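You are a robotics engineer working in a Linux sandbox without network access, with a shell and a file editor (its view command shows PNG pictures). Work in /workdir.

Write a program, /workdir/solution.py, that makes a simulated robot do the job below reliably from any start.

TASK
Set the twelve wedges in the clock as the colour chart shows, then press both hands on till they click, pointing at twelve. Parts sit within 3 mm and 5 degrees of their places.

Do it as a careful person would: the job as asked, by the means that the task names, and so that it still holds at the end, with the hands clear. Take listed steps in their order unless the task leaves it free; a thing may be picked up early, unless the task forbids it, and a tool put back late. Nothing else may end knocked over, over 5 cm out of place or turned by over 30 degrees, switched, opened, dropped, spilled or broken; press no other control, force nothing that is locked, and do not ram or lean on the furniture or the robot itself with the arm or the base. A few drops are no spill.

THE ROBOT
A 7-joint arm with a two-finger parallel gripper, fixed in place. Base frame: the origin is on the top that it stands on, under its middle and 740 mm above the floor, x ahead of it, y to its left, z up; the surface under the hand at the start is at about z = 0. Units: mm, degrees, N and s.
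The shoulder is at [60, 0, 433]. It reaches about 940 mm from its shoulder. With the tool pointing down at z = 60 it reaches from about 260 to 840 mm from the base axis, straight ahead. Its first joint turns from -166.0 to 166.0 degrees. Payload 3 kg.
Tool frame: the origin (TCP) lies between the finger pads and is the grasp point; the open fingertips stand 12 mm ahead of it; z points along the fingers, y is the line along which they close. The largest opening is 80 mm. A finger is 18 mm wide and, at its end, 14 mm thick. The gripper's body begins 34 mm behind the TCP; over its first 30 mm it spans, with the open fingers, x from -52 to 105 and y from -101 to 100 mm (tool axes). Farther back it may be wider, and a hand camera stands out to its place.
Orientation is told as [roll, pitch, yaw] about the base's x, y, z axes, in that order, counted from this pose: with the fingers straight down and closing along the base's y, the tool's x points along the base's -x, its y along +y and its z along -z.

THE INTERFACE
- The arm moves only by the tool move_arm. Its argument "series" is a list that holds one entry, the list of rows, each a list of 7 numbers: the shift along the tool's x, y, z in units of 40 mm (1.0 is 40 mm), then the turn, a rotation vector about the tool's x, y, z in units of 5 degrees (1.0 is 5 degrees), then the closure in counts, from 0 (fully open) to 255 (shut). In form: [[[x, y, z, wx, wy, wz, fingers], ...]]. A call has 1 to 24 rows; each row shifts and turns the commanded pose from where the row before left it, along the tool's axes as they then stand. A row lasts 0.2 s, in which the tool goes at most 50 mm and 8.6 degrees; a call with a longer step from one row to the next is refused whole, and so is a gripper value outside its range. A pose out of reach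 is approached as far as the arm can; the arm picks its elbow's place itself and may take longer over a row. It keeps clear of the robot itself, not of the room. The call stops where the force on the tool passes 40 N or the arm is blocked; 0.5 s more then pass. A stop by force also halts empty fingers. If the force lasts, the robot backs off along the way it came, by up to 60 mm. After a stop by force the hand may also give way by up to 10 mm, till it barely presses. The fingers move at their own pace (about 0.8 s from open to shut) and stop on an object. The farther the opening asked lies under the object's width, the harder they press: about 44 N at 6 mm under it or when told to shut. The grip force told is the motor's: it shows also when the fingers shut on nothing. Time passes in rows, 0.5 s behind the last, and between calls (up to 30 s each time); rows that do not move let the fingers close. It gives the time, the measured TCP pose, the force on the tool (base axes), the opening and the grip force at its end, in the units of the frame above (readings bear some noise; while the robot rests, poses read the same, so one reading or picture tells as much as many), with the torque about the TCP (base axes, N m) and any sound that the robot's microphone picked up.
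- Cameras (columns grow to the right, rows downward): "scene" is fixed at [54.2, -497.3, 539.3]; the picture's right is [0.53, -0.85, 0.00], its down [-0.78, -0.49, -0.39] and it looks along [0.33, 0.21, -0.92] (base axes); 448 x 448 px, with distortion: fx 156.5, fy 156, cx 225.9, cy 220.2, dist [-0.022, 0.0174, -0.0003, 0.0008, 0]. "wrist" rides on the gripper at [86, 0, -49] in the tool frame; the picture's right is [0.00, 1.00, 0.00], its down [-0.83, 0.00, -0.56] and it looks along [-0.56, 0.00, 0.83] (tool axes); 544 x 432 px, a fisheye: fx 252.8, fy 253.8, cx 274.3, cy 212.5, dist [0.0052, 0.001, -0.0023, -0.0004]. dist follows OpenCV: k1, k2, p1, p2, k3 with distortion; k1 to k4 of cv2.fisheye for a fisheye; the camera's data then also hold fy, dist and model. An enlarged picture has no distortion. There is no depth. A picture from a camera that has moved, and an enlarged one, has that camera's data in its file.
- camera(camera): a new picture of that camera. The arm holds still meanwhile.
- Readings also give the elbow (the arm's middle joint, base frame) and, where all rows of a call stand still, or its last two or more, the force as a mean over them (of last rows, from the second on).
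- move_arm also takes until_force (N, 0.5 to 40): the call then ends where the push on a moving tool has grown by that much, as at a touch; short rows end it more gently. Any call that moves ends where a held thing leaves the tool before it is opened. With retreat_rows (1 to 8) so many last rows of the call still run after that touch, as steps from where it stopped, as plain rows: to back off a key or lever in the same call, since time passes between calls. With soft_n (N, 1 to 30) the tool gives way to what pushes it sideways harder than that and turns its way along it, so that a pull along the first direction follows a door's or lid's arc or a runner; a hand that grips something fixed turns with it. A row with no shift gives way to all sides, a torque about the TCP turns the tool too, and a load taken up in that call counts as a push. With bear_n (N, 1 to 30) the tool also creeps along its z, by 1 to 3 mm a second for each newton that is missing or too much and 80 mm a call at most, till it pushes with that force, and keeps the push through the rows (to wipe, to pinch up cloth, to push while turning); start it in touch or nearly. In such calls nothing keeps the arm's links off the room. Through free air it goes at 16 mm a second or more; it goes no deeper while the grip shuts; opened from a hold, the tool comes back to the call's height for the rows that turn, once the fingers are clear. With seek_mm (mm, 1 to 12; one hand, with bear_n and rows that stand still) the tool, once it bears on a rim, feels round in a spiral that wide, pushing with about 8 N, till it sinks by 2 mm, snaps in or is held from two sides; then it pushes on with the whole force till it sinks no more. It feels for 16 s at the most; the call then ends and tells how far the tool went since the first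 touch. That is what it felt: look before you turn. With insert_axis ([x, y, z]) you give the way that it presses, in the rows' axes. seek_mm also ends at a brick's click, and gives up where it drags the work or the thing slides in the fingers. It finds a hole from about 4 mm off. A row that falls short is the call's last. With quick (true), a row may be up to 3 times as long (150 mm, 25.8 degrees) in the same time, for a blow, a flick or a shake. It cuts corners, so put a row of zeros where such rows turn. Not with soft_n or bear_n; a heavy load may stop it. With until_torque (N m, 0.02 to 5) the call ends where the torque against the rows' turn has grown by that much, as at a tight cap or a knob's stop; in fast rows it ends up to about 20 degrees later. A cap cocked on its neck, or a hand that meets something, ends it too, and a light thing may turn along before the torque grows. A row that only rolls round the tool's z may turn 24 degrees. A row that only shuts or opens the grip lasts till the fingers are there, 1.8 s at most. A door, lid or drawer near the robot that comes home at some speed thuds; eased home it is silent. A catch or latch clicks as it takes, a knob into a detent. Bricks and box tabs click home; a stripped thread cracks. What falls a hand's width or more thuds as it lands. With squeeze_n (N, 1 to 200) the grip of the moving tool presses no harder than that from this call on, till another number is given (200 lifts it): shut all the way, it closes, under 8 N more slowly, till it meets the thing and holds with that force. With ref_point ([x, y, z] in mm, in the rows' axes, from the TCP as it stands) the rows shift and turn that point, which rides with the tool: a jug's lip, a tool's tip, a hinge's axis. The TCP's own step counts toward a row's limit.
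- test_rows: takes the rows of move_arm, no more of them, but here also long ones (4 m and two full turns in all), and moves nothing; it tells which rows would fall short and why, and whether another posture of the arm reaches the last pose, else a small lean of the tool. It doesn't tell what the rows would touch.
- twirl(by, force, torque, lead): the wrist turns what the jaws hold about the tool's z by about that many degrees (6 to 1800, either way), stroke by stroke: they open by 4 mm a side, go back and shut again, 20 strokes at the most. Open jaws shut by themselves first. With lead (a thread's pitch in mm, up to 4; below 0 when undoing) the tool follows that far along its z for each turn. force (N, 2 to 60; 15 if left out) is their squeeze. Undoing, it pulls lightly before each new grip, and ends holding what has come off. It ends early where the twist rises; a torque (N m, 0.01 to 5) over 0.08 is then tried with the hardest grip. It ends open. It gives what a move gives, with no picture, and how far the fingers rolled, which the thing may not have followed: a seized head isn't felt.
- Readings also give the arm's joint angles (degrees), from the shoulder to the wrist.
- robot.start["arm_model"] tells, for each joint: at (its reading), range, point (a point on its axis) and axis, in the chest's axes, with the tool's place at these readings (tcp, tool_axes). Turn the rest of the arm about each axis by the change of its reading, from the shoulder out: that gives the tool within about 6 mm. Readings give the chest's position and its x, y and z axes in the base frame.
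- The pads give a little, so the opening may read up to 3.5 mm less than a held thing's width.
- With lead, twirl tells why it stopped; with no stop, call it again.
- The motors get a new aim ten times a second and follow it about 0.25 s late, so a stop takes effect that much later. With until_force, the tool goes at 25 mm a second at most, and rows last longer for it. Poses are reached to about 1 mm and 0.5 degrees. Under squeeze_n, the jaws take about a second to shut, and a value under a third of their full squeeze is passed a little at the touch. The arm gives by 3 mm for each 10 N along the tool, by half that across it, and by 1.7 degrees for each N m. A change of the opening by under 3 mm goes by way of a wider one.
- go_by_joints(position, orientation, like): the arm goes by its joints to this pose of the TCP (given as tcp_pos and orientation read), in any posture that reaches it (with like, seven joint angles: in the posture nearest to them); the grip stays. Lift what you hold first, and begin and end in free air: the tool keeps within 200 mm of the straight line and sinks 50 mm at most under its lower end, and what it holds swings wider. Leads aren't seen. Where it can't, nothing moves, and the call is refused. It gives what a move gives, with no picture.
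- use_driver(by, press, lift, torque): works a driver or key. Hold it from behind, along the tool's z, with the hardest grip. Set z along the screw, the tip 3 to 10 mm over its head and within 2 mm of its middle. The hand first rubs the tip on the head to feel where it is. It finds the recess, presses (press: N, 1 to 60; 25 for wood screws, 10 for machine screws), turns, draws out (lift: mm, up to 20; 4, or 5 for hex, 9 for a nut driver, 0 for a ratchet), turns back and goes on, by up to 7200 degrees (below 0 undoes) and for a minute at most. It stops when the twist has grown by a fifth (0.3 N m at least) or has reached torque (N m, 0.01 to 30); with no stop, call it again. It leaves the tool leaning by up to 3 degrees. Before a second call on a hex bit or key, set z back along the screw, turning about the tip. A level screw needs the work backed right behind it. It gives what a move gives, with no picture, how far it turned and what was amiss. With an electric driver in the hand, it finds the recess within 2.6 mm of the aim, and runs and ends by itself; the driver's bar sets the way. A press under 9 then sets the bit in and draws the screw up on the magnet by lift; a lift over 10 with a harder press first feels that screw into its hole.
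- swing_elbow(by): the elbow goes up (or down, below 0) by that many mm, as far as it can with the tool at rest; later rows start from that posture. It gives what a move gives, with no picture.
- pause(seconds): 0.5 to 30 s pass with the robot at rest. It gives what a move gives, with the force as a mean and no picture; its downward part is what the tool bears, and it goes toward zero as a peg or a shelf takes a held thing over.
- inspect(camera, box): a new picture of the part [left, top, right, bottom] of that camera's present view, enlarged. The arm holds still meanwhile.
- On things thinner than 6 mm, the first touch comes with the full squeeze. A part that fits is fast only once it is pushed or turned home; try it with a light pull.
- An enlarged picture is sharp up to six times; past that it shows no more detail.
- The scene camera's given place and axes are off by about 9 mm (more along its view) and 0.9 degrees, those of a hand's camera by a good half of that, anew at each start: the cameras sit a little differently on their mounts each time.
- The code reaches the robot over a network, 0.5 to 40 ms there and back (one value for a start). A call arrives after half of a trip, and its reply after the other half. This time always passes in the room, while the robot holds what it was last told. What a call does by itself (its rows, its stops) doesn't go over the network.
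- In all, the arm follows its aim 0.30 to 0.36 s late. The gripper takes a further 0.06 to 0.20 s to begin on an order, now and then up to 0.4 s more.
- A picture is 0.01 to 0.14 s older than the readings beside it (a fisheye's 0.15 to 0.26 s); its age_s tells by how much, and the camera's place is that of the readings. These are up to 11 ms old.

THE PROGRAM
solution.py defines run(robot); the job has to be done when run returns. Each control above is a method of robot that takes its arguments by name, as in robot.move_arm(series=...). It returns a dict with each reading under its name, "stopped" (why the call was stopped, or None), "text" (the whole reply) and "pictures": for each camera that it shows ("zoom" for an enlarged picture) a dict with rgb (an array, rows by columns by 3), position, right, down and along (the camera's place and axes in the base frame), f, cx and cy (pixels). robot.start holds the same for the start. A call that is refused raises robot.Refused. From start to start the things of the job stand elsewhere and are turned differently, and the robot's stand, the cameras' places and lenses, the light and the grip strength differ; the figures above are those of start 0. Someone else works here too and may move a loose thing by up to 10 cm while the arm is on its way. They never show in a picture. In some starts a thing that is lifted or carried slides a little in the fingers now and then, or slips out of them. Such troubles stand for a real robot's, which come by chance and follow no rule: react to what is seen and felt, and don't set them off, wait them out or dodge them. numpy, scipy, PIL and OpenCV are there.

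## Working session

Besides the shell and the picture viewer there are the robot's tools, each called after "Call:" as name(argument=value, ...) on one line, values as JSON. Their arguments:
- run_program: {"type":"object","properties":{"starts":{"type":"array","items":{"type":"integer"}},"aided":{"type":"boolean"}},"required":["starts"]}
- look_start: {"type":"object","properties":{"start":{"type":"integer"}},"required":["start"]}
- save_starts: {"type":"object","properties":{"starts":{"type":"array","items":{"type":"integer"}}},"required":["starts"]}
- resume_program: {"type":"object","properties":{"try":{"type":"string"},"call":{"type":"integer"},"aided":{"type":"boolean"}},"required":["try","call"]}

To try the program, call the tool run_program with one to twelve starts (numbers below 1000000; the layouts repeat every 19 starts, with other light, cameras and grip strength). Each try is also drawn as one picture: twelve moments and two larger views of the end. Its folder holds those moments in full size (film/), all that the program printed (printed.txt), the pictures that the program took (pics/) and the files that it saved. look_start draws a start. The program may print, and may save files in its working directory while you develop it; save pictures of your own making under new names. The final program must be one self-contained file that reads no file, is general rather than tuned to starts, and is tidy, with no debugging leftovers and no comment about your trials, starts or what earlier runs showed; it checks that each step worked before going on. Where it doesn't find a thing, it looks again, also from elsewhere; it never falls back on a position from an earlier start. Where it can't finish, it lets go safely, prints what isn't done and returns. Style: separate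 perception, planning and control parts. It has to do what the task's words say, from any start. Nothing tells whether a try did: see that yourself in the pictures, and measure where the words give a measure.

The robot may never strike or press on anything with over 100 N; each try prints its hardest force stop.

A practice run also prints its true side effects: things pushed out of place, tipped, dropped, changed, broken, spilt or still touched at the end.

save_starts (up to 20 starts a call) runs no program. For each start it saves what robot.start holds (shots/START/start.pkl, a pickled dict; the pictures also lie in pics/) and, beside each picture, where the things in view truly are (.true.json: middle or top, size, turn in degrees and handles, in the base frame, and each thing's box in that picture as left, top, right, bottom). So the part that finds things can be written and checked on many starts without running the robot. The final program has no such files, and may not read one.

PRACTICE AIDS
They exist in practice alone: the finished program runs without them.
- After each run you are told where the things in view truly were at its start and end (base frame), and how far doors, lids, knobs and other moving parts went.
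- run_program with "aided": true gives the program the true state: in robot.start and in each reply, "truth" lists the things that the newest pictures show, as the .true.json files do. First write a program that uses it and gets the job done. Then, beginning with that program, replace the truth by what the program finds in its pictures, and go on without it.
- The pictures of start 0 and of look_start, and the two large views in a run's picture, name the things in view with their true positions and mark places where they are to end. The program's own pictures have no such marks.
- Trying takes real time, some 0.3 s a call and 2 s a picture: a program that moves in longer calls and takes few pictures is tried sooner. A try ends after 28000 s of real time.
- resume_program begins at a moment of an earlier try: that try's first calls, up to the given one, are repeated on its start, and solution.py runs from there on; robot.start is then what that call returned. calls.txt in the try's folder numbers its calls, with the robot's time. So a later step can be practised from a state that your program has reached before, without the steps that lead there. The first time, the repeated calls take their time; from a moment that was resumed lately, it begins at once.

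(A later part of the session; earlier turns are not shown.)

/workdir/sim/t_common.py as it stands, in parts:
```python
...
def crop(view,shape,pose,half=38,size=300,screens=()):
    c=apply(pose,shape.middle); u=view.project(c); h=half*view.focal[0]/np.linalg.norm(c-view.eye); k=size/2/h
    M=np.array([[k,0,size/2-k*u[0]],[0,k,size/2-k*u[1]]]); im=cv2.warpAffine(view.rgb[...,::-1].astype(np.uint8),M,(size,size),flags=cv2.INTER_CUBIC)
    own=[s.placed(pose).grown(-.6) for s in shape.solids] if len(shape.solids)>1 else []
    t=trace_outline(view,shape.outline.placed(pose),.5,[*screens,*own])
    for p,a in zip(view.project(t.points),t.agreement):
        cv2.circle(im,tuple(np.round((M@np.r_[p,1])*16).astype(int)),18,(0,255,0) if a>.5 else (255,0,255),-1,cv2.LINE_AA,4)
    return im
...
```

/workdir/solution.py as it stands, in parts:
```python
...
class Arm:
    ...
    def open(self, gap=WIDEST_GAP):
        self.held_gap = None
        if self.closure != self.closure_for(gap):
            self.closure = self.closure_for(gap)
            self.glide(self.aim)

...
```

Call:
run_program(starts=[133,134,135,136,137,138,139,140,141,142,143,144], aided=false)

```text
start 133: the program ran to its end; ended at 699 s after 414 calls; force stops 0; side effects: none; picture: runs/041_start133/film.png
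truly, at the start (base frame, mm): clock dial middle [310.0, -214.0, 25.0], turned -96.0 degrees; yellow wedge middle [179.0, -529.0, 16.0], turned -5.0 degrees; orange wedge middle [266.0, -15.0, 19.0], turned 151.0 degrees; red wedge middle [328.0, -636.0, 11.0], turned 90.0 degrees; pink wedge middle [317.0, 77.0, 19.0], turned -86.0 degrees; purple wedge middle [234.0, 191.0, 15.0], turned 173.0 degrees; blue wedge middle [310.0, -427.0, 19.0], turned -92.0 degrees; teal wedge middle [368.0, 3.0, 19.0], turned 126.0 degrees; green wedge middle [145.0, -429.0, 11.0], turned 147.0 degrees; brown wedge middle [246.0, 96.0, 19.0], turned 128.0 degrees; black wedge middle [299.0, -502.0, 19.0], turned -32.0 degrees; grey wedge middle [308.0, 144.0, 19.0], turned -80.0 degrees; white wedge middle [100.0, -612.0, 11.0], turned -99.0 degrees; hour hand middle [371.0, 123.0, 14.0], turned 125.0 degrees; minute hand middle [373.0, -559.0, 15.0], turned -151.0 degrees; colour chart middle [595.0, -74.0, 133.0], turned -88.0 degrees
truly, at the end (base frame, mm): clock dial middle [311.0, -212.0, 25.0], turned -96.0 degrees; yellow wedge middle [393.0, -221.0, 31.0], turned -96.0 degrees; orange wedge middle [376.0, -266.0, 31.0], turned -126.0 degrees; red wedge middle [339.0, -296.0, 31.0], turned -156.0 degrees; pink wedge middle [291.0, -304.0, 31.0], turned 174.0 degrees; purple wedge middle [246.0, -286.0, 31.0], turned 145.0 degrees; blue wedge middle [216.0, -249.0, 31.0], turned 114.0 degrees; teal wedge middle [209.0, -201.0, 31.0], turned 84.0 degrees; green wedge middle [225.0, -156.0, 31.0], turned 54.0 degrees; brown wedge middle [263.0, -126.0, 31.0], turned 24.0 degrees; black wedge middle [311.0, -118.0, 31.0], turned -6.0 degrees; grey wedge middle [355.0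, -136.0, 31.0], turned -37.0 degrees; white wedge middle [386.0, -173.0, 31.0], turned -66.0 degrees; hour hand middle [314.0, -213.0, 35.0], turned -96.0 degrees; minute hand middle [321.0, -213.0, 49.0], turned -96.0 degrees; colour chart middle [595.0, -74.0, 133.0], turned -88.0 degrees
Done: all parts sit within 0.7 mm and 1.0 degrees of their places, both hands pressed on.

start 134: the program ran to its end; ended at 803 s after 506 calls; force stops 0; side effects: none; picture: runs/041_start134/film.png
truly, at the start (base frame, mm): clock dial middle [246.0, 299.0, 25.0], turned 0.0 degrees; yellow wedge middle [205.0, 0.0, 19.0], turned 174.0 degrees; orange wedge middle [230.0, 497.0, 19.0], turned -85.0 degrees; red wedge middle [340.0, -92.0, 19.0], turned -18.0 degrees; pink wedge middle [317.0, 556.0, 19.0], turned -34.0 degrees; purple wedge middle [253.0, 750.0, 11.0], turned -118.0 degrees; blue wedge middle [309.0, 110.0, 19.0], turned 147.0 degrees; teal wedge middle [310.0, 497.0, 19.0], turned -91.0 degrees; green wedge middle [213.0, 97.0, 19.0], turned 35.0 degrees; brown wedge middle [230.0, 599.0, 19.0], turned 40.0 degrees; black wedge middle [310.0, 5.0, 19.0], turned -82.0 degrees; grey wedge middle [344.0, 702.0, 11.0], turned 118.0 degrees; white wedge middle [233.0, -174.0, 11.0], turned 72.0 degrees; hour hand middle [422.0, 615.0, 14.0], turned 154.0 degrees; minute hand middle [450.0, -6.0, 15.0], turned -108.0 degrees; colour chart middle [580.0, 582.0, 133.0], turned -95.0 degrees
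truly, at the end (base frame, mm): clock dial middle [243.0, 300.0, 25.0], turned -1.0 degrees; yellow wedge middle [245.0, 383.0, 31.0], turned -1.0 degrees; orange wedge middle [290.0, 370.0, 31.0], turned -31.0 degrees; red wedge middle [324.0, 336.0, 31.0], turned -61.0 degrees; pink wedge middle [336.0, 289.0, 31.0], turned -92.0 degrees; purple wedge middle [323.0, 243.0, 31.0], turned -122.0 degrees; blue wedge middle [289.0, 209.0, 31.0], turned -151.0 degrees; teal wedge middle [242.0, 197.0, 31.0], turned 179.0 degrees; green wedge middle [195.0, 211.0, 31.0], turned 149.0 degrees; brown wedge middle [161.0, 245.0, 31.0], turned 119.0 degrees; black wedge middle [150.0, 291.0, 31.0], turned 89.0 degrees; grey wedge middle [163.0, 338.0, 31.0], turned 59.0 degrees; white wedge middle [198.0, 372.0, 31.0], turned 30.0 degrees; hour hand middle [243.0, 304.0, 35.0], turned -1.0 degrees; minute hand middle [243.0, 311.0, 49.0], turned -1.0 degrees; wedge board middle [315.0, 565.0, 4.0], turned -90.0 degrees
Done: all parts sit within 0.7 mm and 0.7 degrees of their places, both hands pressed on.

start 135: the program ran to its end; ended at 957 s after 560 calls; force stops 0; side effects: none; picture: runs/041_start135/film.png
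truly, at the start (base frame, mm): clock dial middle [325.0, -15.0, 25.0], turned -90.0 degrees; yellow wedge middle [186.0, -293.0, 18.0], turned 59.0 degrees; orange wedge middle [210.0, 211.0, 19.0], turned -91.0 degrees; red wedge middle [372.0, -460.0, 11.0], turned 152.0 degrees; pink wedge middle [296.0, 271.0, 19.0], turned -99.0 degrees; purple wedge middle [248.0, 376.0, 19.0], turned -155.0 degrees; blue wedge middle [309.0, -219.0, 19.0], turned -89.0 degrees; teal wedge middle [314.0, 165.0, 19.0], turned 25.0 degrees; green wedge middle [130.0, -213.0, 11.0], turned 38.0 degrees; brown wedge middle [216.0, 279.0, 19.0], turned -103.0 degrees; black wedge middle [313.0, -287.0, 19.0], turned -79.0 degrees; grey wedge middle [316.0, 362.0, 19.0], turned 64.0 degrees; white wedge middle [107.0, -448.0, 11.0], turned -134.0 degrees; hour hand middle [436.0, 307.0, 14.0], turned -51.0 degrees; minute hand middle [393.0, -245.0, 15.0], turned 88.0 degrees; colour chart middle [586.0, 129.0, 133.0], turned -88.0 degrees
truly, at the end (base frame, mm): clock dial middle [325.0, -16.0, 25.0], turned -90.0 degrees; yellow wedge middle [409.0, -16.0, 31.0], turned -90.0 degrees; orange wedge middle [396.0, -62.0, 31.0], turned -120.0 degrees; red wedge middle [362.0, -97.0, 31.0], turned -149.0 degrees; pink wedge middle [315.0, -110.0, 31.0], turned -180.0 degrees; purple wedge middle [269.0, -97.0, 31.0], turned 150.0 degrees; blue wedge middle [235.0, -63.0, 31.0], turned 120.0 degrees; teal wedge middle [222.0, -17.0, 31.0], turned 90.0 degrees; green wedge middle [234.0, 30.0, 31.0], turned 60.0 degrees; brown wedge middle [269.0, 65.0, 31.0], turned 30.0 degrees; black wedge middle [315.0, 77.0, 31.0], turned 0.0 degrees; grey wedge middle [362.0, 64.0, 31.0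], turned -29.0 degrees; white wedge middle [396.0, 31.0, 31.0], turned -60.0 degrees; hour hand middle [329.0, -16.0, 35.0], turned -89.0 degrees; minute hand middle [336.0, -16.0, 49.0], turned -89.0 degrees; wedge board middle [318.0, -287.0, 4.0], turned -87.0 degrees
The wedge 11 slipped out of the fingers.
Done: all parts sit within 0.6 mm and 0.7 degrees of their places, both hands pressed on.

start 136: the program ran to its end; ended at 670 s after 430 calls; force stops 0; side effects: none; picture: runs/041_start136/film.png
truly, at the start (base frame, mm): clock dial middle [353.0, 193.0, 25.0], turned -141.0 degrees; yellow wedge middle [220.0, -131.0, 19.0], turned 117.0 degrees; orange wedge middle [583.0, 249.0, 19.0], turned -129.0 degrees; red wedge middle [368.0, -347.0, 11.0], turned 162.0 degrees; pink wedge middle [688.0, 242.0, 19.0], turned -138.0 degrees; purple wedge middle [758.0, 398.0, 11.0], turned -19.0 degrees; blue wedge middle [373.0, -125.0, 19.0], turned -132.0 degrees; teal wedge middle [661.0, 163.0, 19.0], turned 88.0 degrees; green wedge middle [335.0, -68.0, 19.0], turned 166.0 degrees; brown wedge middle [631.0, 297.0, 19.0], turned -141.0 degrees; black wedge middle [293.0, -145.0, 19.0], turned -127.0 degrees; grey wedge middle [787.0, 323.0, 14.0], turned 79.0 degrees; white wedge middle [243.0, -318.0, 11.0], turned 19.0 degrees; hour hand middle [764.0, 234.0, 14.0], turned -49.0 degrees; minute hand middle [549.0, -235.0, 7.0], turned 54.0 degrees; wedge board middle [692.0, 238.0, 4.0], turned -134.0 degrees
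truly, at the end (base frame, mm): clock dial middle [352.0, 194.0, 25.0], turned -141.0 degrees; yellow wedge middle [404.0, 130.0, 31.0], turned -140.0 degrees; orange wedge middle [361.0, 109.0, 31.0], turned -171.0 degrees; red wedge middle [313.0, 115.0, 31.0], turned 159.0 degrees; pink wedge middle [274.0, 142.0, 31.0], turned 129.0 degrees; purple wedge middle [254.0, 186.0, 31.0], turned 99.0 degrees; blue wedge middle [258.0, 234.0, 31.0], turned 70.0 degrees; teal wedge middle [287.0, 274.0, 31.0], turned 39.0 degrees; green wedge middle [331.0, 293.0, 31.0], turned 9.0 degrees; brown wedge middle [378.0, 288.0, 31.0], turned -21.0 degrees; black wedge middle [417.0, 260.0, 31.0], turned -50.0 degrees; grey wedge middle [437.0, 216.0, 31.0], turned -81.0 degrees; white wedge middle [432.0, 168.0, 31.0], turned -110.0 degrees; hour hand middle [354.0, 191.0, 35.0], turned -141.0 degrees; minute hand middle [359.0, 186.0, 49.0], turned -140.0 degrees
Done: all parts sit within 0.7 mm and 0.8 degrees of their places, both hands pressed on.

start 137: the program ran to its end; ended at 666 s after 384 calls; force stops 0; side effects: none; picture: runs/041_start137/film.png
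truly, at the start (base frame, mm): clock dial middle [292.0, 276.0, 25.0], turned -80.0 degrees; yellow wedge middle [243.0, 3.0, 19.0], turned -85.0 degrees; orange wedge middle [230.0, 508.0, 19.0], turned -86.0 degrees; red wedge middle [353.0, -84.0, 19.0], turned 8.0 degrees; pink wedge middle [346.0, 578.0, 19.0], turned 171.0 degrees; purple wedge middle [246.0, 674.0, 19.0], turned 87.0 degrees; blue wedge middle [376.0, 65.0, 19.0], turned 123.0 degrees; teal wedge middle [323.0, 481.0, 19.0], turned -18.0 degrees; green wedge middle [196.0, 65.0, 17.0], turned -62.0 degrees; brown wedge middle [231.0, 576.0, 19.0], turned -98.0 degrees; black wedge middle [327.0, -11.0, 19.0], turned -56.0 degrees; grey wedge middle [415.0, 621.0, 19.0], turned -20.0 degrees; white wedge middle [344.0, -156.0, 11.0], turned 105.0 degrees; hour hand middle [444.0, 540.0, 13.0], turned 90.0 degrees; minute hand middle [589.0, 7.0, 7.0], turned 151.0 degrees; wedge board middle [328.0, 4.0, 4.0], turned -89.0 degrees
truly, at the end (base frame, mm): clock dial middle [291.0, 276.0, 25.0], turned -80.0 degrees; yellow wedge middle [373.0, 291.0, 31.0], turned -80.0 degrees; orange wedge middle [369.0, 243.0, 31.0], turned -110.0 degrees; red wedge middle [341.0, 204.0, 31.0], turned -140.0 degrees; pink wedge middle [298.0, 183.0, 31.0], turned -170.0 degrees; purple wedge middle [250.0, 186.0, 31.0], turned 160.0 degrees; blue wedge middle [211.0, 214.0, 31.0], turned 130.0 degrees; teal wedge middle [190.0, 257.0, 31.0], turned 100.0 degrees; green wedge middle [194.0, 305.0, 31.0], turned 71.0 degrees; brown wedge middle [221.0, 345.0, 31.0], turned 40.0 degrees; black wedge middle [264.0, 366.0, 31.0], turned 10.0 degrees; grey wedge middle [312.0, 361.0, 31.0], turned -20.0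 degrees; white wedge middle [352.0, 335.0, 31.0], turned -50.0 degrees; hour hand middle [295.0, 276.0, 35.0], turned -81.0 degrees; minute hand middle [301.0, 278.0, 49.0], turned -80.0 degrees; wedge board middle [316.0, 575.0, 4.0], turned -91.0 degrees
Done: all parts sit within 0.7 mm and 1.1 degrees of their places, both hands pressed on.

start 138: the program ran to its end; ended at 678 s after 418 calls; force stops 0; side effects: none; picture: runs/041_start138/film.png
truly, at the start (base frame, mm): clock dial middle [325.0, 185.0, 25.0], turned -90.0 degrees; yellow wedge middle [239.0, -131.0, 19.0], turned 103.0 degrees; orange wedge middle [236.0, 353.0, 18.0], turned -133.0 degrees; red wedge middle [379.0, -180.0, 19.0], turned -122.0 degrees; pink wedge middle [320.0, 492.0, 19.0], turned -18.0 degrees; purple wedge middle [230.0, 533.0, 19.0], turned -97.0 degrees; blue wedge middle [356.0, 0.0, 19.0], turned -27.0 degrees; teal wedge middle [333.0, 368.0, 19.0], turned 175.0 degrees; green wedge middle [185.0, 8.0, 11.0], turned -178.0 degrees; brown wedge middle [230.0, 465.0, 19.0], turned -97.0 degrees; black wedge middle [326.0, -83.0, 19.0], turned -165.0 degrees; grey wedge middle [286.0, 606.0, 11.0], turned 173.0 degrees; white wedge middle [279.0, -198.0, 19.0], turned 51.0 degrees; hour hand middle [402.0, 462.0, 14.0], turned -30.0 degrees; minute hand middle [411.0, -91.0, 15.0], turned 135.0 degrees; wedge board middle [314.0, -103.0, 4.0], turned -81.0 degrees
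truly, at the end (base frame, mm): clock dial middle [324.0, 185.0, 25.0], turned -90.0 degrees; yellow wedge middle [407.0, 185.0, 31.0], turned -90.0 degrees; orange wedge middle [395.0, 138.0, 31.0], turned -120.0 degrees; red wedge middle [361.0, 104.0, 31.0], turned -150.0 degrees; pink wedge middle [315.0, 92.0, 31.0], turned 180.0 degrees; purple wedge middle [268.0, 104.0, 31.0], turned 150.0 degrees; blue wedge middle [234.0, 139.0, 31.0], turned 120.0 degrees; teal wedge middle [222.0, 185.0, 31.0], turned 90.0 degrees; green wedge middle [234.0, 231.0, 31.0], turned 60.0 degrees; brown wedge middle [268.0, 265.0, 31.0], turned 30.0 degrees; black wedge middle [314.0, 278.0, 31.0], turned 0.0 degrees; grey wedge middle [361.0, 265.0, 31.0], turned -30.0 degrees; white wedge middle [395.0, 231.0, 31.0], turned -60.0 degrees; hour hand middle [328.0, 185.0, 35.0], turned -89.0 degrees; minute hand middle [335.0, 185.0, 49.0], turned -90.0 degrees; wedge board middle [315.0, 465.0, 4.0], turned -90.0 degrees
Done: all parts sit within 0.6 mm and 0.7 degrees of their places, both hands pressed on.

start 139: the program ran to its end; ended at 655 s after 396 calls; force stops 0; side effects: none; picture: runs/041_start139/film.png
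truly, at the start (base frame, mm): clock dial middle [238.0, 299.0, 25.0], turned -91.0 degrees; yellow wedge middle [290.0, 27.0, 19.0], turned 125.0 degrees; orange wedge middle [239.0, 467.0, 19.0], turned -94.0 degrees; red wedge middle [377.0, -118.0, 16.0], turned -154.0 degrees; pink wedge middle [378.0, 569.0, 19.0], turned 101.0 degrees; purple wedge middle [205.0, 727.0, 11.0], turned -50.0 degrees; blue wedge middle [362.0, 94.0, 19.0], turned 104.0 degrees; teal wedge middle [380.0, 497.0, 19.0], turned 79.0 degrees; green wedge middle [215.0, 80.0, 19.0], turned -54.0 degrees; brown wedge middle [279.0, 553.0, 19.0], turned -111.0 degrees; black wedge middle [376.0, 5.0, 19.0], turned -4.0 degrees; grey wedge middle [334.0, 666.0, 19.0], turned 142.0 degrees; white wedge middle [208.0, -166.0, 11.0], turned 57.0 degrees; hour hand middle [450.0, 559.0, 12.0], turned 73.0 degrees; minute hand middle [484.0, -14.0, 7.0], turned 23.0 degrees; wedge board middle [315.0, 565.0, 4.0], turned -90.0 degrees
truly, at the end (base frame, mm): clock dial middle [238.0, 298.0, 25.0], turned -91.0 degrees; yellow wedge middle [321.0, 296.0, 31.0], turned -91.0 degrees; orange wedge middle [307.0, 250.0, 31.0], turned -122.0 degrees; red wedge middle [273.0, 217.0, 31.0], turned -152.0 degrees; pink wedge middle [226.0, 205.0, 31.0], turned 178.0 degrees; purple wedge middle [180.0, 219.0, 31.0], turned 149.0 degrees; blue wedge middle [146.0, 254.0, 31.0], turned 119.0 degrees; teal wedge middle [135.0, 300.0, 31.0], turned 89.0 degrees; green wedge middle [148.0, 347.0, 31.0], turned 59.0 degrees; brown wedge middle [183.0, 379.0, 31.0], turned 29.0 degrees; black wedge middle [230.0, 391.0, 31.0], turned -2.0 degrees; grey wedge middle [276.0, 377.0, 31.0], turned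 -31.0 degrees; white wedge middle [310.0, 343.0, 31.0], turned -61.0 degrees; hour hand middle [242.0, 298.0, 35.0], turned -92.0 degrees; minute hand middle [248.0, 298.0, 49.0], turned -90.0 degrees; wedge board middle [315.0, 565.0, 4.0], turned -90.0 degrees
Done: all parts sit within 0.5 mm and 1.0 degrees of their places, both hands pressed on.

start 140: the program ran to its end; ended at 694 s after 429 calls; force stops 0; side effects: none; picture: runs/041_start140/film.png
truly, at the start (base frame, mm): clock dial middle [370.0, 34.0, 25.0], turned 142.0 degrees; yellow wedge middle [146.0, -160.0, 19.0], turned 177.0 degrees; orange wedge middle [514.0, 189.0, 19.0], turned -130.0 degrees; red wedge middle [208.0, -321.0, 19.0], turned -21.0 degrees; pink wedge middle [648.0, 198.0, 19.0], turned -126.0 degrees; purple wedge middle [693.0, 340.0, 11.0], turned 121.0 degrees; blue wedge middle [328.0, -212.0, 19.0], turned 137.0 degrees; teal wedge middle [576.0, 110.0, 19.0], turned -21.0 degrees; green wedge middle [199.0, -95.0, 19.0], turned -112.0 degrees; brown wedge middle [562.0, 237.0, 19.0], turned -142.0 degrees; black wedge middle [271.0, -261.0, 19.0], turned 73.0 degrees; grey wedge middle [750.0, 262.0, 11.0], turned 46.0 degrees; white wedge middle [69.0, -262.0, 11.0], turned 107.0 degrees; hour hand middle [723.0, 139.0, 14.0], turned 143.0 degrees; minute hand middle [501.0, -357.0, 7.0], turned -13.0 degrees; wedge board middle [622.0, 177.0, 4.0], turned -135.0 degrees
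truly, at the end (base frame, mm): clock dial middle [370.0, 35.0, 25.0], turned 142.0 degrees; yellow wedge middle [319.0, -31.0, 31.0], turned 142.0 degrees; orange wedge middle [290.0, 8.0, 31.0], turned 112.0 degrees; red wedge middle [284.0, 56.0, 31.0], turned 82.0 degrees; pink wedge middle [303.0, 100.0, 31.0], turned 52.0 degrees; purple wedge middle [341.0, 129.0, 31.0], turned 21.0 degrees; blue wedge middle [388.0, 135.0, 31.0], turned -8.0 degrees; teal wedge middle [433.0, 116.0, 31.0], turned -39.0 degrees; green wedge middle [462.0, 77.0, 31.0], turned -68.0 degrees; brown wedge middle [468.0, 29.0, 31.0], turned -98.0 degrees; black wedge middle [449.0, -15.0, 31.0], turned -129.0 degrees; grey wedge middle [411.0, -44.0, 31.0], turned -158.0 degrees; white wedge middle [363.0, -49.0, 31.0], turned 171.0 degrees; hour hand middle [367.0, 31.0, 35.0], turned 143.0 degrees; minute hand middle [363.0, 26.0, 49.0], turned 142.0 degrees; wedge board middle [622.0, 177.0, 4.0], turned -135.0 degrees
Done: all parts sit within 0.7 mm and 0.9 degrees of their places, both hands pressed on.

start 141: the program ran to its end; ended at 804 s after 490 calls; force stops 0; side effects: none; picture: runs/041_start141/film.png
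truly, at the start (base frame, mm): clock dial middle [325.0, 185.0, 25.0], turned -90.0 degrees; yellow wedge middle [191.0, -163.0, 17.0], turned 100.0 degrees; orange wedge middle [230.0, 397.0, 19.0], turned -85.0 degrees; red wedge middle [304.0, -231.0, 16.0], turned 8.0 degrees; pink wedge middle [310.0, 465.0, 19.0], turned -93.0 degrees; purple wedge middle [390.0, 647.0, 11.0], turned -174.0 degrees; blue wedge middle [305.0, 4.0, 17.0], turned -154.0 degrees; teal wedge middle [307.0, 347.0, 16.0], turned -173.0 degrees; green wedge middle [239.0, -14.0, 19.0], turned 174.0 degrees; brown wedge middle [252.0, 482.0, 19.0], turned -90.0 degrees; black wedge middle [287.0, -125.0, 19.0], turned 143.0 degrees; grey wedge middle [418.0, 546.0, 19.0], turned 75.0 degrees; white wedge middle [198.0, -289.0, 11.0], turned 74.0 degrees; hour hand middle [443.0, 389.0, 13.0], turned 145.0 degrees; minute hand middle [429.0, -118.0, 15.0], turned 83.0 degrees; colour chart middle [597.0, 464.0, 133.0], turned -89.0 degrees
truly, at the end (base frame, mm): clock dial middle [325.0, 184.0, 25.0], turned -90.0 degrees; yellow wedge middle [408.0, 184.0, 31.0], turned -90.0 degrees; orange wedge middle [395.0, 137.0, 31.0], turned -120.0 degrees; red wedge middle [362.0, 103.0, 31.0], turned -150.0 degrees; pink wedge middle [314.0, 91.0, 31.0], turned 180.0 degrees; purple wedge middle [268.0, 103.0, 31.0], turned 150.0 degrees; blue wedge middle [234.0, 137.0, 31.0], turned 121.0 degrees; teal wedge middle [222.0, 184.0, 31.0], turned 90.0 degrees; green wedge middle [234.0, 231.0, 31.0], turned 60.0 degrees; brown wedge middle [268.0, 265.0, 31.0], turned 30.0 degrees; black wedge middle [314.0, 277.0, 31.0], turned 0.0 degrees; grey wedge middle [361.0, 264.0, 31.0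], turned -30.0 degrees; white wedge middle [395.0, 230.0, 31.0], turned -60.0 degrees; hour hand middle [328.0, 184.0, 35.0], turned -90.0 degrees; minute hand middle [335.0, 184.0, 49.0], turned -90.0 degrees; wedge board middle [315.0, 465.0, 4.0], turned -90.0 degrees
The wedge 6 slipped out of the fingers.
Done: all parts sit within 0.7 mm and 1.0 degrees of their places, both hands pressed on.

start 142: the program ran to its end; ended at 689 s after 427 calls; force stops 0; side effects: none; picture: runs/041_start142/film.png
truly, at the start (base frame, mm): clock dial middle [356.0, -85.0, 25.0], turned -131.0 degrees; yellow wedge middle [132.0, -213.0, 19.0], turned 72.0 degrees; orange wedge middle [446.0, 140.0, 19.0], turned -138.0 degrees; red wedge middle [87.0, -441.0, 11.0], turned 86.0 degrees; pink wedge middle [548.0, 116.0, 19.0], turned -147.0 degrees; purple wedge middle [556.0, 204.0, 19.0], turned -58.0 degrees; blue wedge middle [199.0, -241.0, 19.0], turned -138.0 degrees; teal wedge middle [494.0, 76.0, 19.0], turned -145.0 degrees; green wedge middle [178.0, -167.0, 19.0], turned -146.0 degrees; brown wedge middle [500.0, 180.0, 19.0], turned -150.0 degrees; black wedge middle [150.0, -289.0, 19.0], turned -128.0 degrees; grey wedge middle [667.0, 157.0, 15.0], turned -157.0 degrees; white wedge middle [26.0, -323.0, 17.0], turned 128.0 degrees; hour hand middle [649.0, 20.0, 14.0], turned -119.0 degrees; minute hand middle [265.0, -348.0, 22.0], turned 28.0 degrees; colour chart middle [681.0, -160.0, 133.0], turned -136.0 degrees
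truly, at the end (base frame, mm): clock dial middle [355.0, -86.0, 25.0], turned -131.0 degrees; yellow wedge middle [418.0, -140.0, 31.0], turned -130.0 degrees; orange wedge middle [379.0, -167.0, 31.0], turned -161.0 degrees; red wedge middle [331.0, -171.0, 31.0], turned 169.0 degrees; pink wedge middle [287.0, -150.0, 31.0], turned 139.0 degrees; purple wedge middle [260.0, -110.0, 31.0], turned 109.0 degrees; blue wedge middle [256.0, -62.0, 31.0], turned 79.0 degrees; teal wedge middle [277.0, -18.0, 31.0], turned 49.0 degrees; green wedge middle [317.0, 8.0, 31.0], turned 20.0 degrees; brown wedge middle [365.0, 13.0, 31.0], turned -11.0 degrees; black wedge middle [408.0, -8.0, 31.0], turned -41.0 degrees; grey wedge middle [436.0, -48.0, 31.0], turned -71.0 degrees; white wedge middle [439.0, -96.0, 31.0], turned -101.0 degrees; hour hand middle [358.0, -88.0, 35.0], turned -130.0 degrees; minute hand middle [363.0, -92.0, 49.0], turned -131.0 degrees; wedge board middle [551.0, 112.0, 4.0], turned -143.0 degrees
Done: all parts sit within 0.5 mm and 0.6 degrees of their places, both hands pressed on.

start 143: the program ran to its end; ended at 743 s after 428 calls; force stops 0; side effects: none; picture: runs/041_start143/film.png
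truly, at the start (base frame, mm): clock dial middle [247.0, -200.0, 25.0], turned 92.0 degrees; yellow wedge middle [124.0, -523.0, 11.0], turned -56.0 degrees; orange wedge middle [230.0, -3.0, 19.0], turned -85.0 degrees; red wedge middle [261.0, -665.0, 11.0], turned -157.0 degrees; pink wedge middle [295.0, 123.0, 19.0], turned 64.0 degrees; purple wedge middle [249.0, 244.0, 11.0], turned -168.0 degrees; blue wedge middle [310.0, -427.0, 19.0], turned -92.0 degrees; teal wedge middle [381.0, -9.0, 19.0], turned 146.0 degrees; green wedge middle [171.0, -431.0, 15.0], turned -80.0 degrees; brown wedge middle [221.0, 126.0, 19.0], turned -11.0 degrees; black wedge middle [310.0, -495.0, 19.0], turned -82.0 degrees; grey wedge middle [391.0, 207.0, 11.0], turned -82.0 degrees; white wedge middle [149.0, -609.0, 11.0], turned -123.0 degrees; hour hand middle [418.0, 85.0, 14.0], turned -169.0 degrees; minute hand middle [405.0, -472.0, 15.0], turned 61.0 degrees; wedge board middle [315.0, -495.0, 4.0], turned -90.0 degrees
truly, at the end (base frame, mm): clock dial middle [247.0, -201.0, 25.0], turned 92.0 degrees; yellow wedge middle [164.0, -205.0, 31.0], turned 92.0 degrees; orange wedge middle [174.0, -157.0, 31.0], turned 62.0 degrees; red wedge middle [207.0, -121.0, 31.0], turned 32.0 degrees; pink wedge middle [252.0, -107.0, 31.0], turned 2.0 degrees; purple wedge middle [300.0, -118.0, 31.0], turned -28.0 degrees; blue wedge middle [335.0, -151.0, 31.0], turned -58.0 degrees; teal wedge middle [349.0, -197.0, 31.0], turned -88.0 degrees; green wedge middle [339.0, -243.0, 31.0], turned -118.0 degrees; brown wedge middle [306.0, -279.0, 31.0], turned -148.0 degrees; black wedge middle [260.0, -293.0, 31.0], turned -177.0 degrees; grey wedge middle [214.0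, -283.0, 31.0], turned 152.0 degrees; white wedge middle [178.0, -250.0, 31.0], turned 122.0 degrees; hour hand middle [243.0, -201.0, 35.0], turned 93.0 degrees; minute hand middle [236.0, -201.0, 49.0], turned 92.0 degrees; wedge board middle [315.0, -495.0, 4.0], turned -90.0 degrees
Done: all parts sit within 0.6 mm and 0.6 degrees of their places, both hands pressed on.

start 144: the program ran to its end; ended at 695 s after 422 calls; force stops 0; side effects: none; picture: runs/041_start144/film.png
truly, at the start (base frame, mm): clock dial middle [499.0, -81.0, 25.0], turned -41.0 degrees; yellow wedge middle [575.0, -396.0, 11.0], turned -5.0 degrees; orange wedge middle [306.0, 19.0, 19.0], turned -40.0 degrees; red wedge middle [794.0, -387.0, 11.0], turned 46.0 degrees; pink wedge middle [315.0, 124.0, 19.0], turned -48.0 degrees; purple wedge middle [173.0, 152.0, 16.0], turned -118.0 degrees; blue wedge middle [689.0, -167.0, 18.0], turned 51.0 degrees; teal wedge middle [359.0, 57.0, 19.0], turned 125.0 degrees; green wedge middle [547.0, -322.0, 11.0], turned 41.0 degrees; brown wedge middle [258.0, 67.0, 19.0], turned -52.0 degrees; black wedge middle [757.0, -216.0, 19.0], turned -172.0 degrees; grey wedge middle [295.0, 204.0, 19.0], turned 18.0 degrees; white wedge middle [489.0, -428.0, 11.0], turned 42.0 degrees; hour hand middle [425.0, 217.0, 11.0], turned -72.0 degrees; minute hand middle [861.0, -210.0, 15.0], turned -32.0 degrees
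truly, at the end (base frame, mm): clock dial middle [498.0, -80.0, 25.0], turned -41.0 degrees; yellow wedge middle [553.0, -17.0, 31.0], turned -41.0 degrees; orange wedge middle [580.0, -57.0, 31.0], turned -71.0 degrees; red wedge middle [584.0, -105.0, 31.0], turned -101.0 degrees; pink wedge middle [563.0, -149.0, 31.0], turned -130.0 degrees; purple wedge middle [523.0, -176.0, 31.0], turned -161.0 degrees; blue wedge middle [475.0, -180.0, 31.0], turned 169.0 degrees; teal wedge middle [432.0, -159.0, 31.0], turned 139.0 degrees; green wedge middle [404.0, -119.0, 31.0], turned 110.0 degrees; brown wedge middle [401.0, -71.0, 31.0], turned 79.0 degrees; black wedge middle [421.0, -27.0, 31.0], turned 50.0 degrees; grey wedge middle [461.0, 0.0, 31.0], turned 19.0 degrees; white wedge middle [509.0, 3.0, 31.0], turned -11.0 degrees; hour hand middle [501.0, -78.0, 35.0], turned -41.0 degrees; minute hand middle [505.0, -73.0, 49.0], turned -41.0 degrees; wedge board middle [750.0, -257.0, 4.0], turned -56.0 degrees
Done: all parts sit within 0.9 mm and 1.3 degrees of their places, both hands pressed on.
```

```bash
cd /workdir && python - <<'E'
import numpy as np
from PIL import Image
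D={
133:"311 -212 -96|393 -221 -96|376 -266 -126|339 -296 -156|291 -304 174|246 -286 145|216 -249 114|209 -201 84|225 -156 54|263 -126 24|311 -118 -6|355 -136 -37|386 -173 -66|314 -213 -96|321 -213 -96",
134:"243 300 -1|245 383 -1|290 370 -31|324 336 -61|336 289 -92|323 243 -122|289 209 -151|242 197 179|195 211 149|161 245 119|150 291 89|163 338 59|198 372 30|243 304 -1|243 311 -1",
135:"325 -16 -90|409 -16 -90|396 -62 -120|362 -97 -149|315 -110 -180|269 -97 150|235 -63 120|222 -17 90|234 30 60|269 65 30|315 77 0|362 64 -29|396 31 -60|329 -16 -89|336 -16 -89",
136:"352 194 -141|404 130 -140|361 109 -171|313 115 159|274 142 129|254 186 99|258 234 70|287 274 39|331 293 9|378 288 -21|417 260 -50|437 216 -81|432 168 -110|354 191 -141|359 186 -140",
137:"291 276 -80|373 291 -80|369 243 -110|341 204 -140|298 183 -170|250 186 160|211 214 130|190 257 100|194 305 71|221 345 40|264 366 10|312 361 -20|352 335 -50|295 276 -81|301 278 -80",
138:"324 185 -90|407 185 -90|395 138 -120|361 104 -150|315 92 180|268 104 150|234 139 120|222 185 90|234 231 60|268 265 30|314 278 0|361 265 -30|395 231 -60|328 185 -89|335 185 -90",
139:"238 298 -91|321 296 -91|307 250 -122|273 217 -152|226 205 178|180 219 149|146 254 119|135 300 89|148 347 59|183 379 29|230 391 -2|276 377 -31|310 343 -61|242 298 -92|248 298 -90",
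140:"370 35 142|319 -31 142|290 8 112|284 56 82|303 100 52|341 129 21|388 135 -8|433 116 -39|462 77 -68|468 29 -98|449 -15 -129|411 -44 -158|363 -49 171|367 31 143|363 26 142",
141:"325 184 -90|408 184 -90|395 137 -120|362 103 -150|314 91 180|268 103 150|234 137 121|222 184 90|234 231 60|268 265 30|314 277 0|361 264 -30|395 230 -60|328 184 -90|335 184 -90",
142:"355 -86 -131|418 -140 -130|379 -167 -161|331 -171 169|287 -150 139|260 -110 109|256 -62 79|277 -18 49|317 8 20|365 13 -11|408 -8 -41|436 -48 -71|439 -96 -101|358 -88 -130|363 -92 -131",
143:"247 -201 92|164 -205 92|174 -157 62|207 -121 32|252 -107 2|300 -118 -28|335 -151 -58|349 -197 -88|339 -243 -118|306 -279 -148|260 -293 -177|214 -283 152|178 -250 122|243 -201 93|236 -201 92",
144:"498 -80 -41|553 -17 -41|580 -57 -71|584 -105 -101|563 -149 -130|523 -176 -161|475 -180 169|432 -159 139|404 -119 110|401 -71 79|421 -27 50|461 0 19|509 3 -11|501 -78 -41|505 -73 -41"}
u=lambda a:np.array([np.cos(np.radians(a+90)),np.sin(np.radians(a+90))])
for s,t in D.items():
    r=np.array([x.split() for x in t.split('|')],float); d=r[0]; c=d[:2]-10*u(d[2])
    want=[(*(c+93*u(d[2]-30*h)),d[2]-30*h) for h in range(12)]+[(*(c+13.5*u(d[2])),d[2]),(*(c+20*u(d[2])),d[2])]
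    e=r[1:]-want; print(s,'worst mm %.1f deg %.0f'%(np.hypot(e[:,0],e[:,1]).max(),np.abs((e[:,2]+180)%360-180).max()))
W=Image.new('RGB',(4*400,3*320))
for i,s in enumerate(D):
    W.paste(Image.open(f'runs/041_start{s}/film.png').convert('RGB').crop((708,600,1212,1000)).resize((400,318)),(i%4*400,i//4*320))
W.save('v/ends041.png')
E
cmp solution.py runs/041_start133/solution.py && cmp solution.py runs/040_start121/solution.py && echo identical; tail -12 solution.py
```

```text
133 worst mm 0.9 deg 1
134 worst mm 1.1 deg 1
135 worst mm 1.0 deg 1
136 worst mm 1.4 deg 1
137 worst mm 1.2 deg 1
138 worst mm 1.0 deg 1
139 worst mm 1.1 deg 1
140 worst mm 1.5 deg 1
141 worst mm 1.0 deg 1
142 worst mm 1.3 deg 1
143 worst mm 1.9 deg 1
144 worst mm 2.0 deg 1
identical
                  "both hands pressed on.")


def run(robot):
    job = Job(robot)
    try:
        job.work()
    except (Stuck, robot.Refused) as reason:
        print(f"Stopped early: {reason}.")
    with contextlib.suppress(Slipped, robot.Refused):
        job.finish()
    job.report()
```

View /workdir/v/ends041.png

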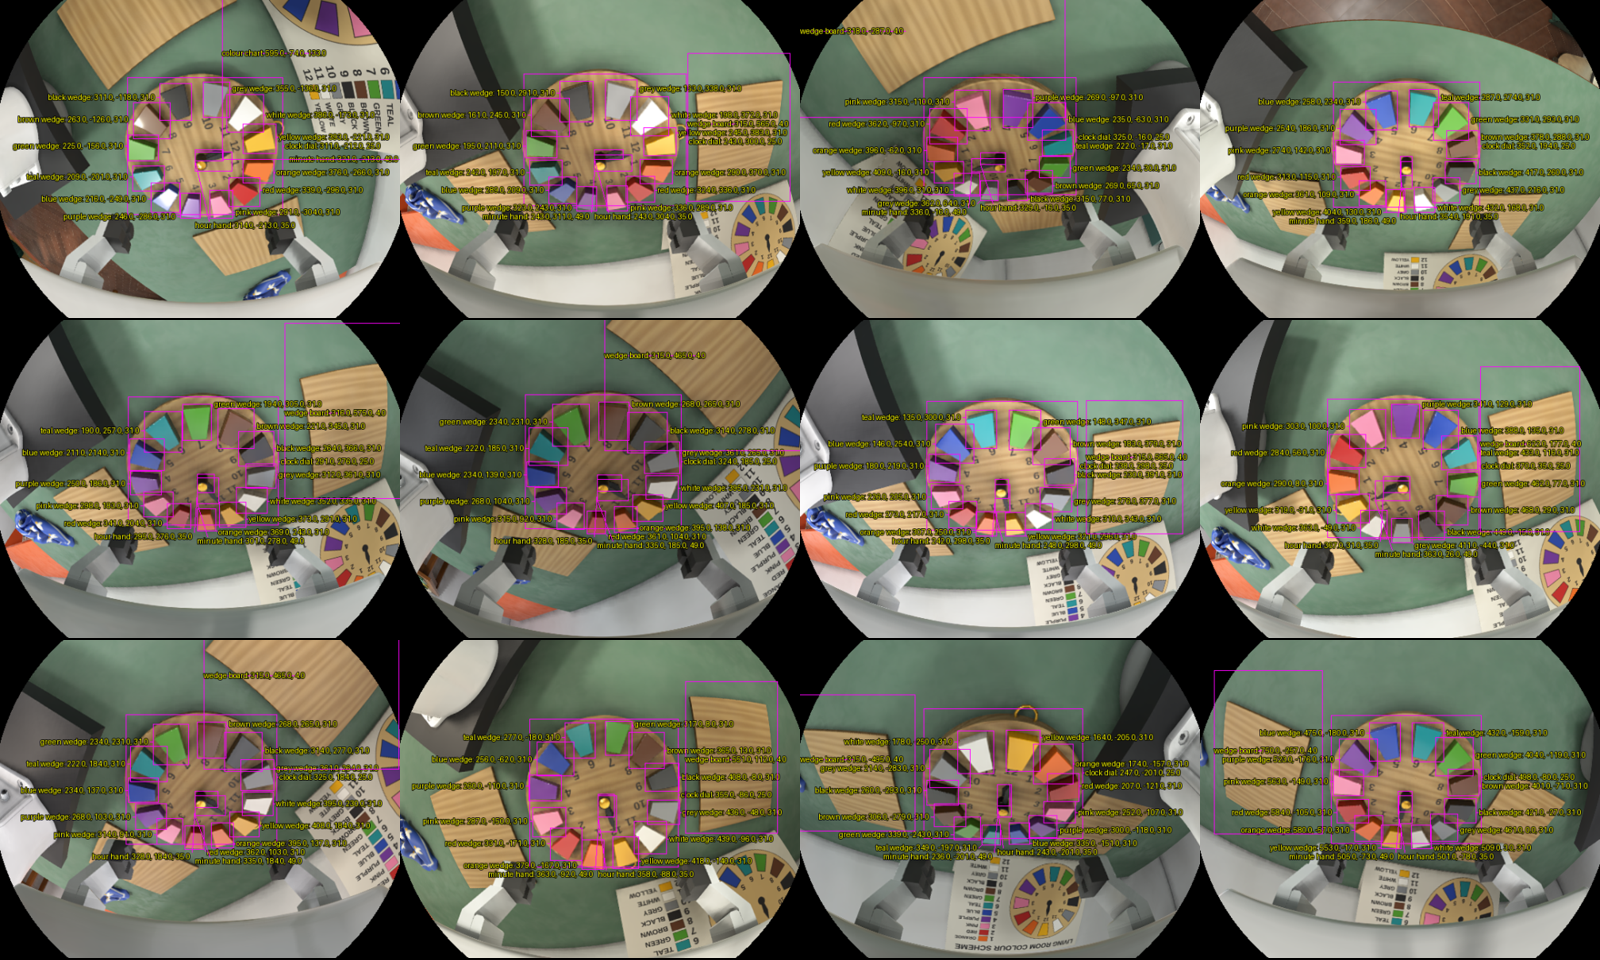

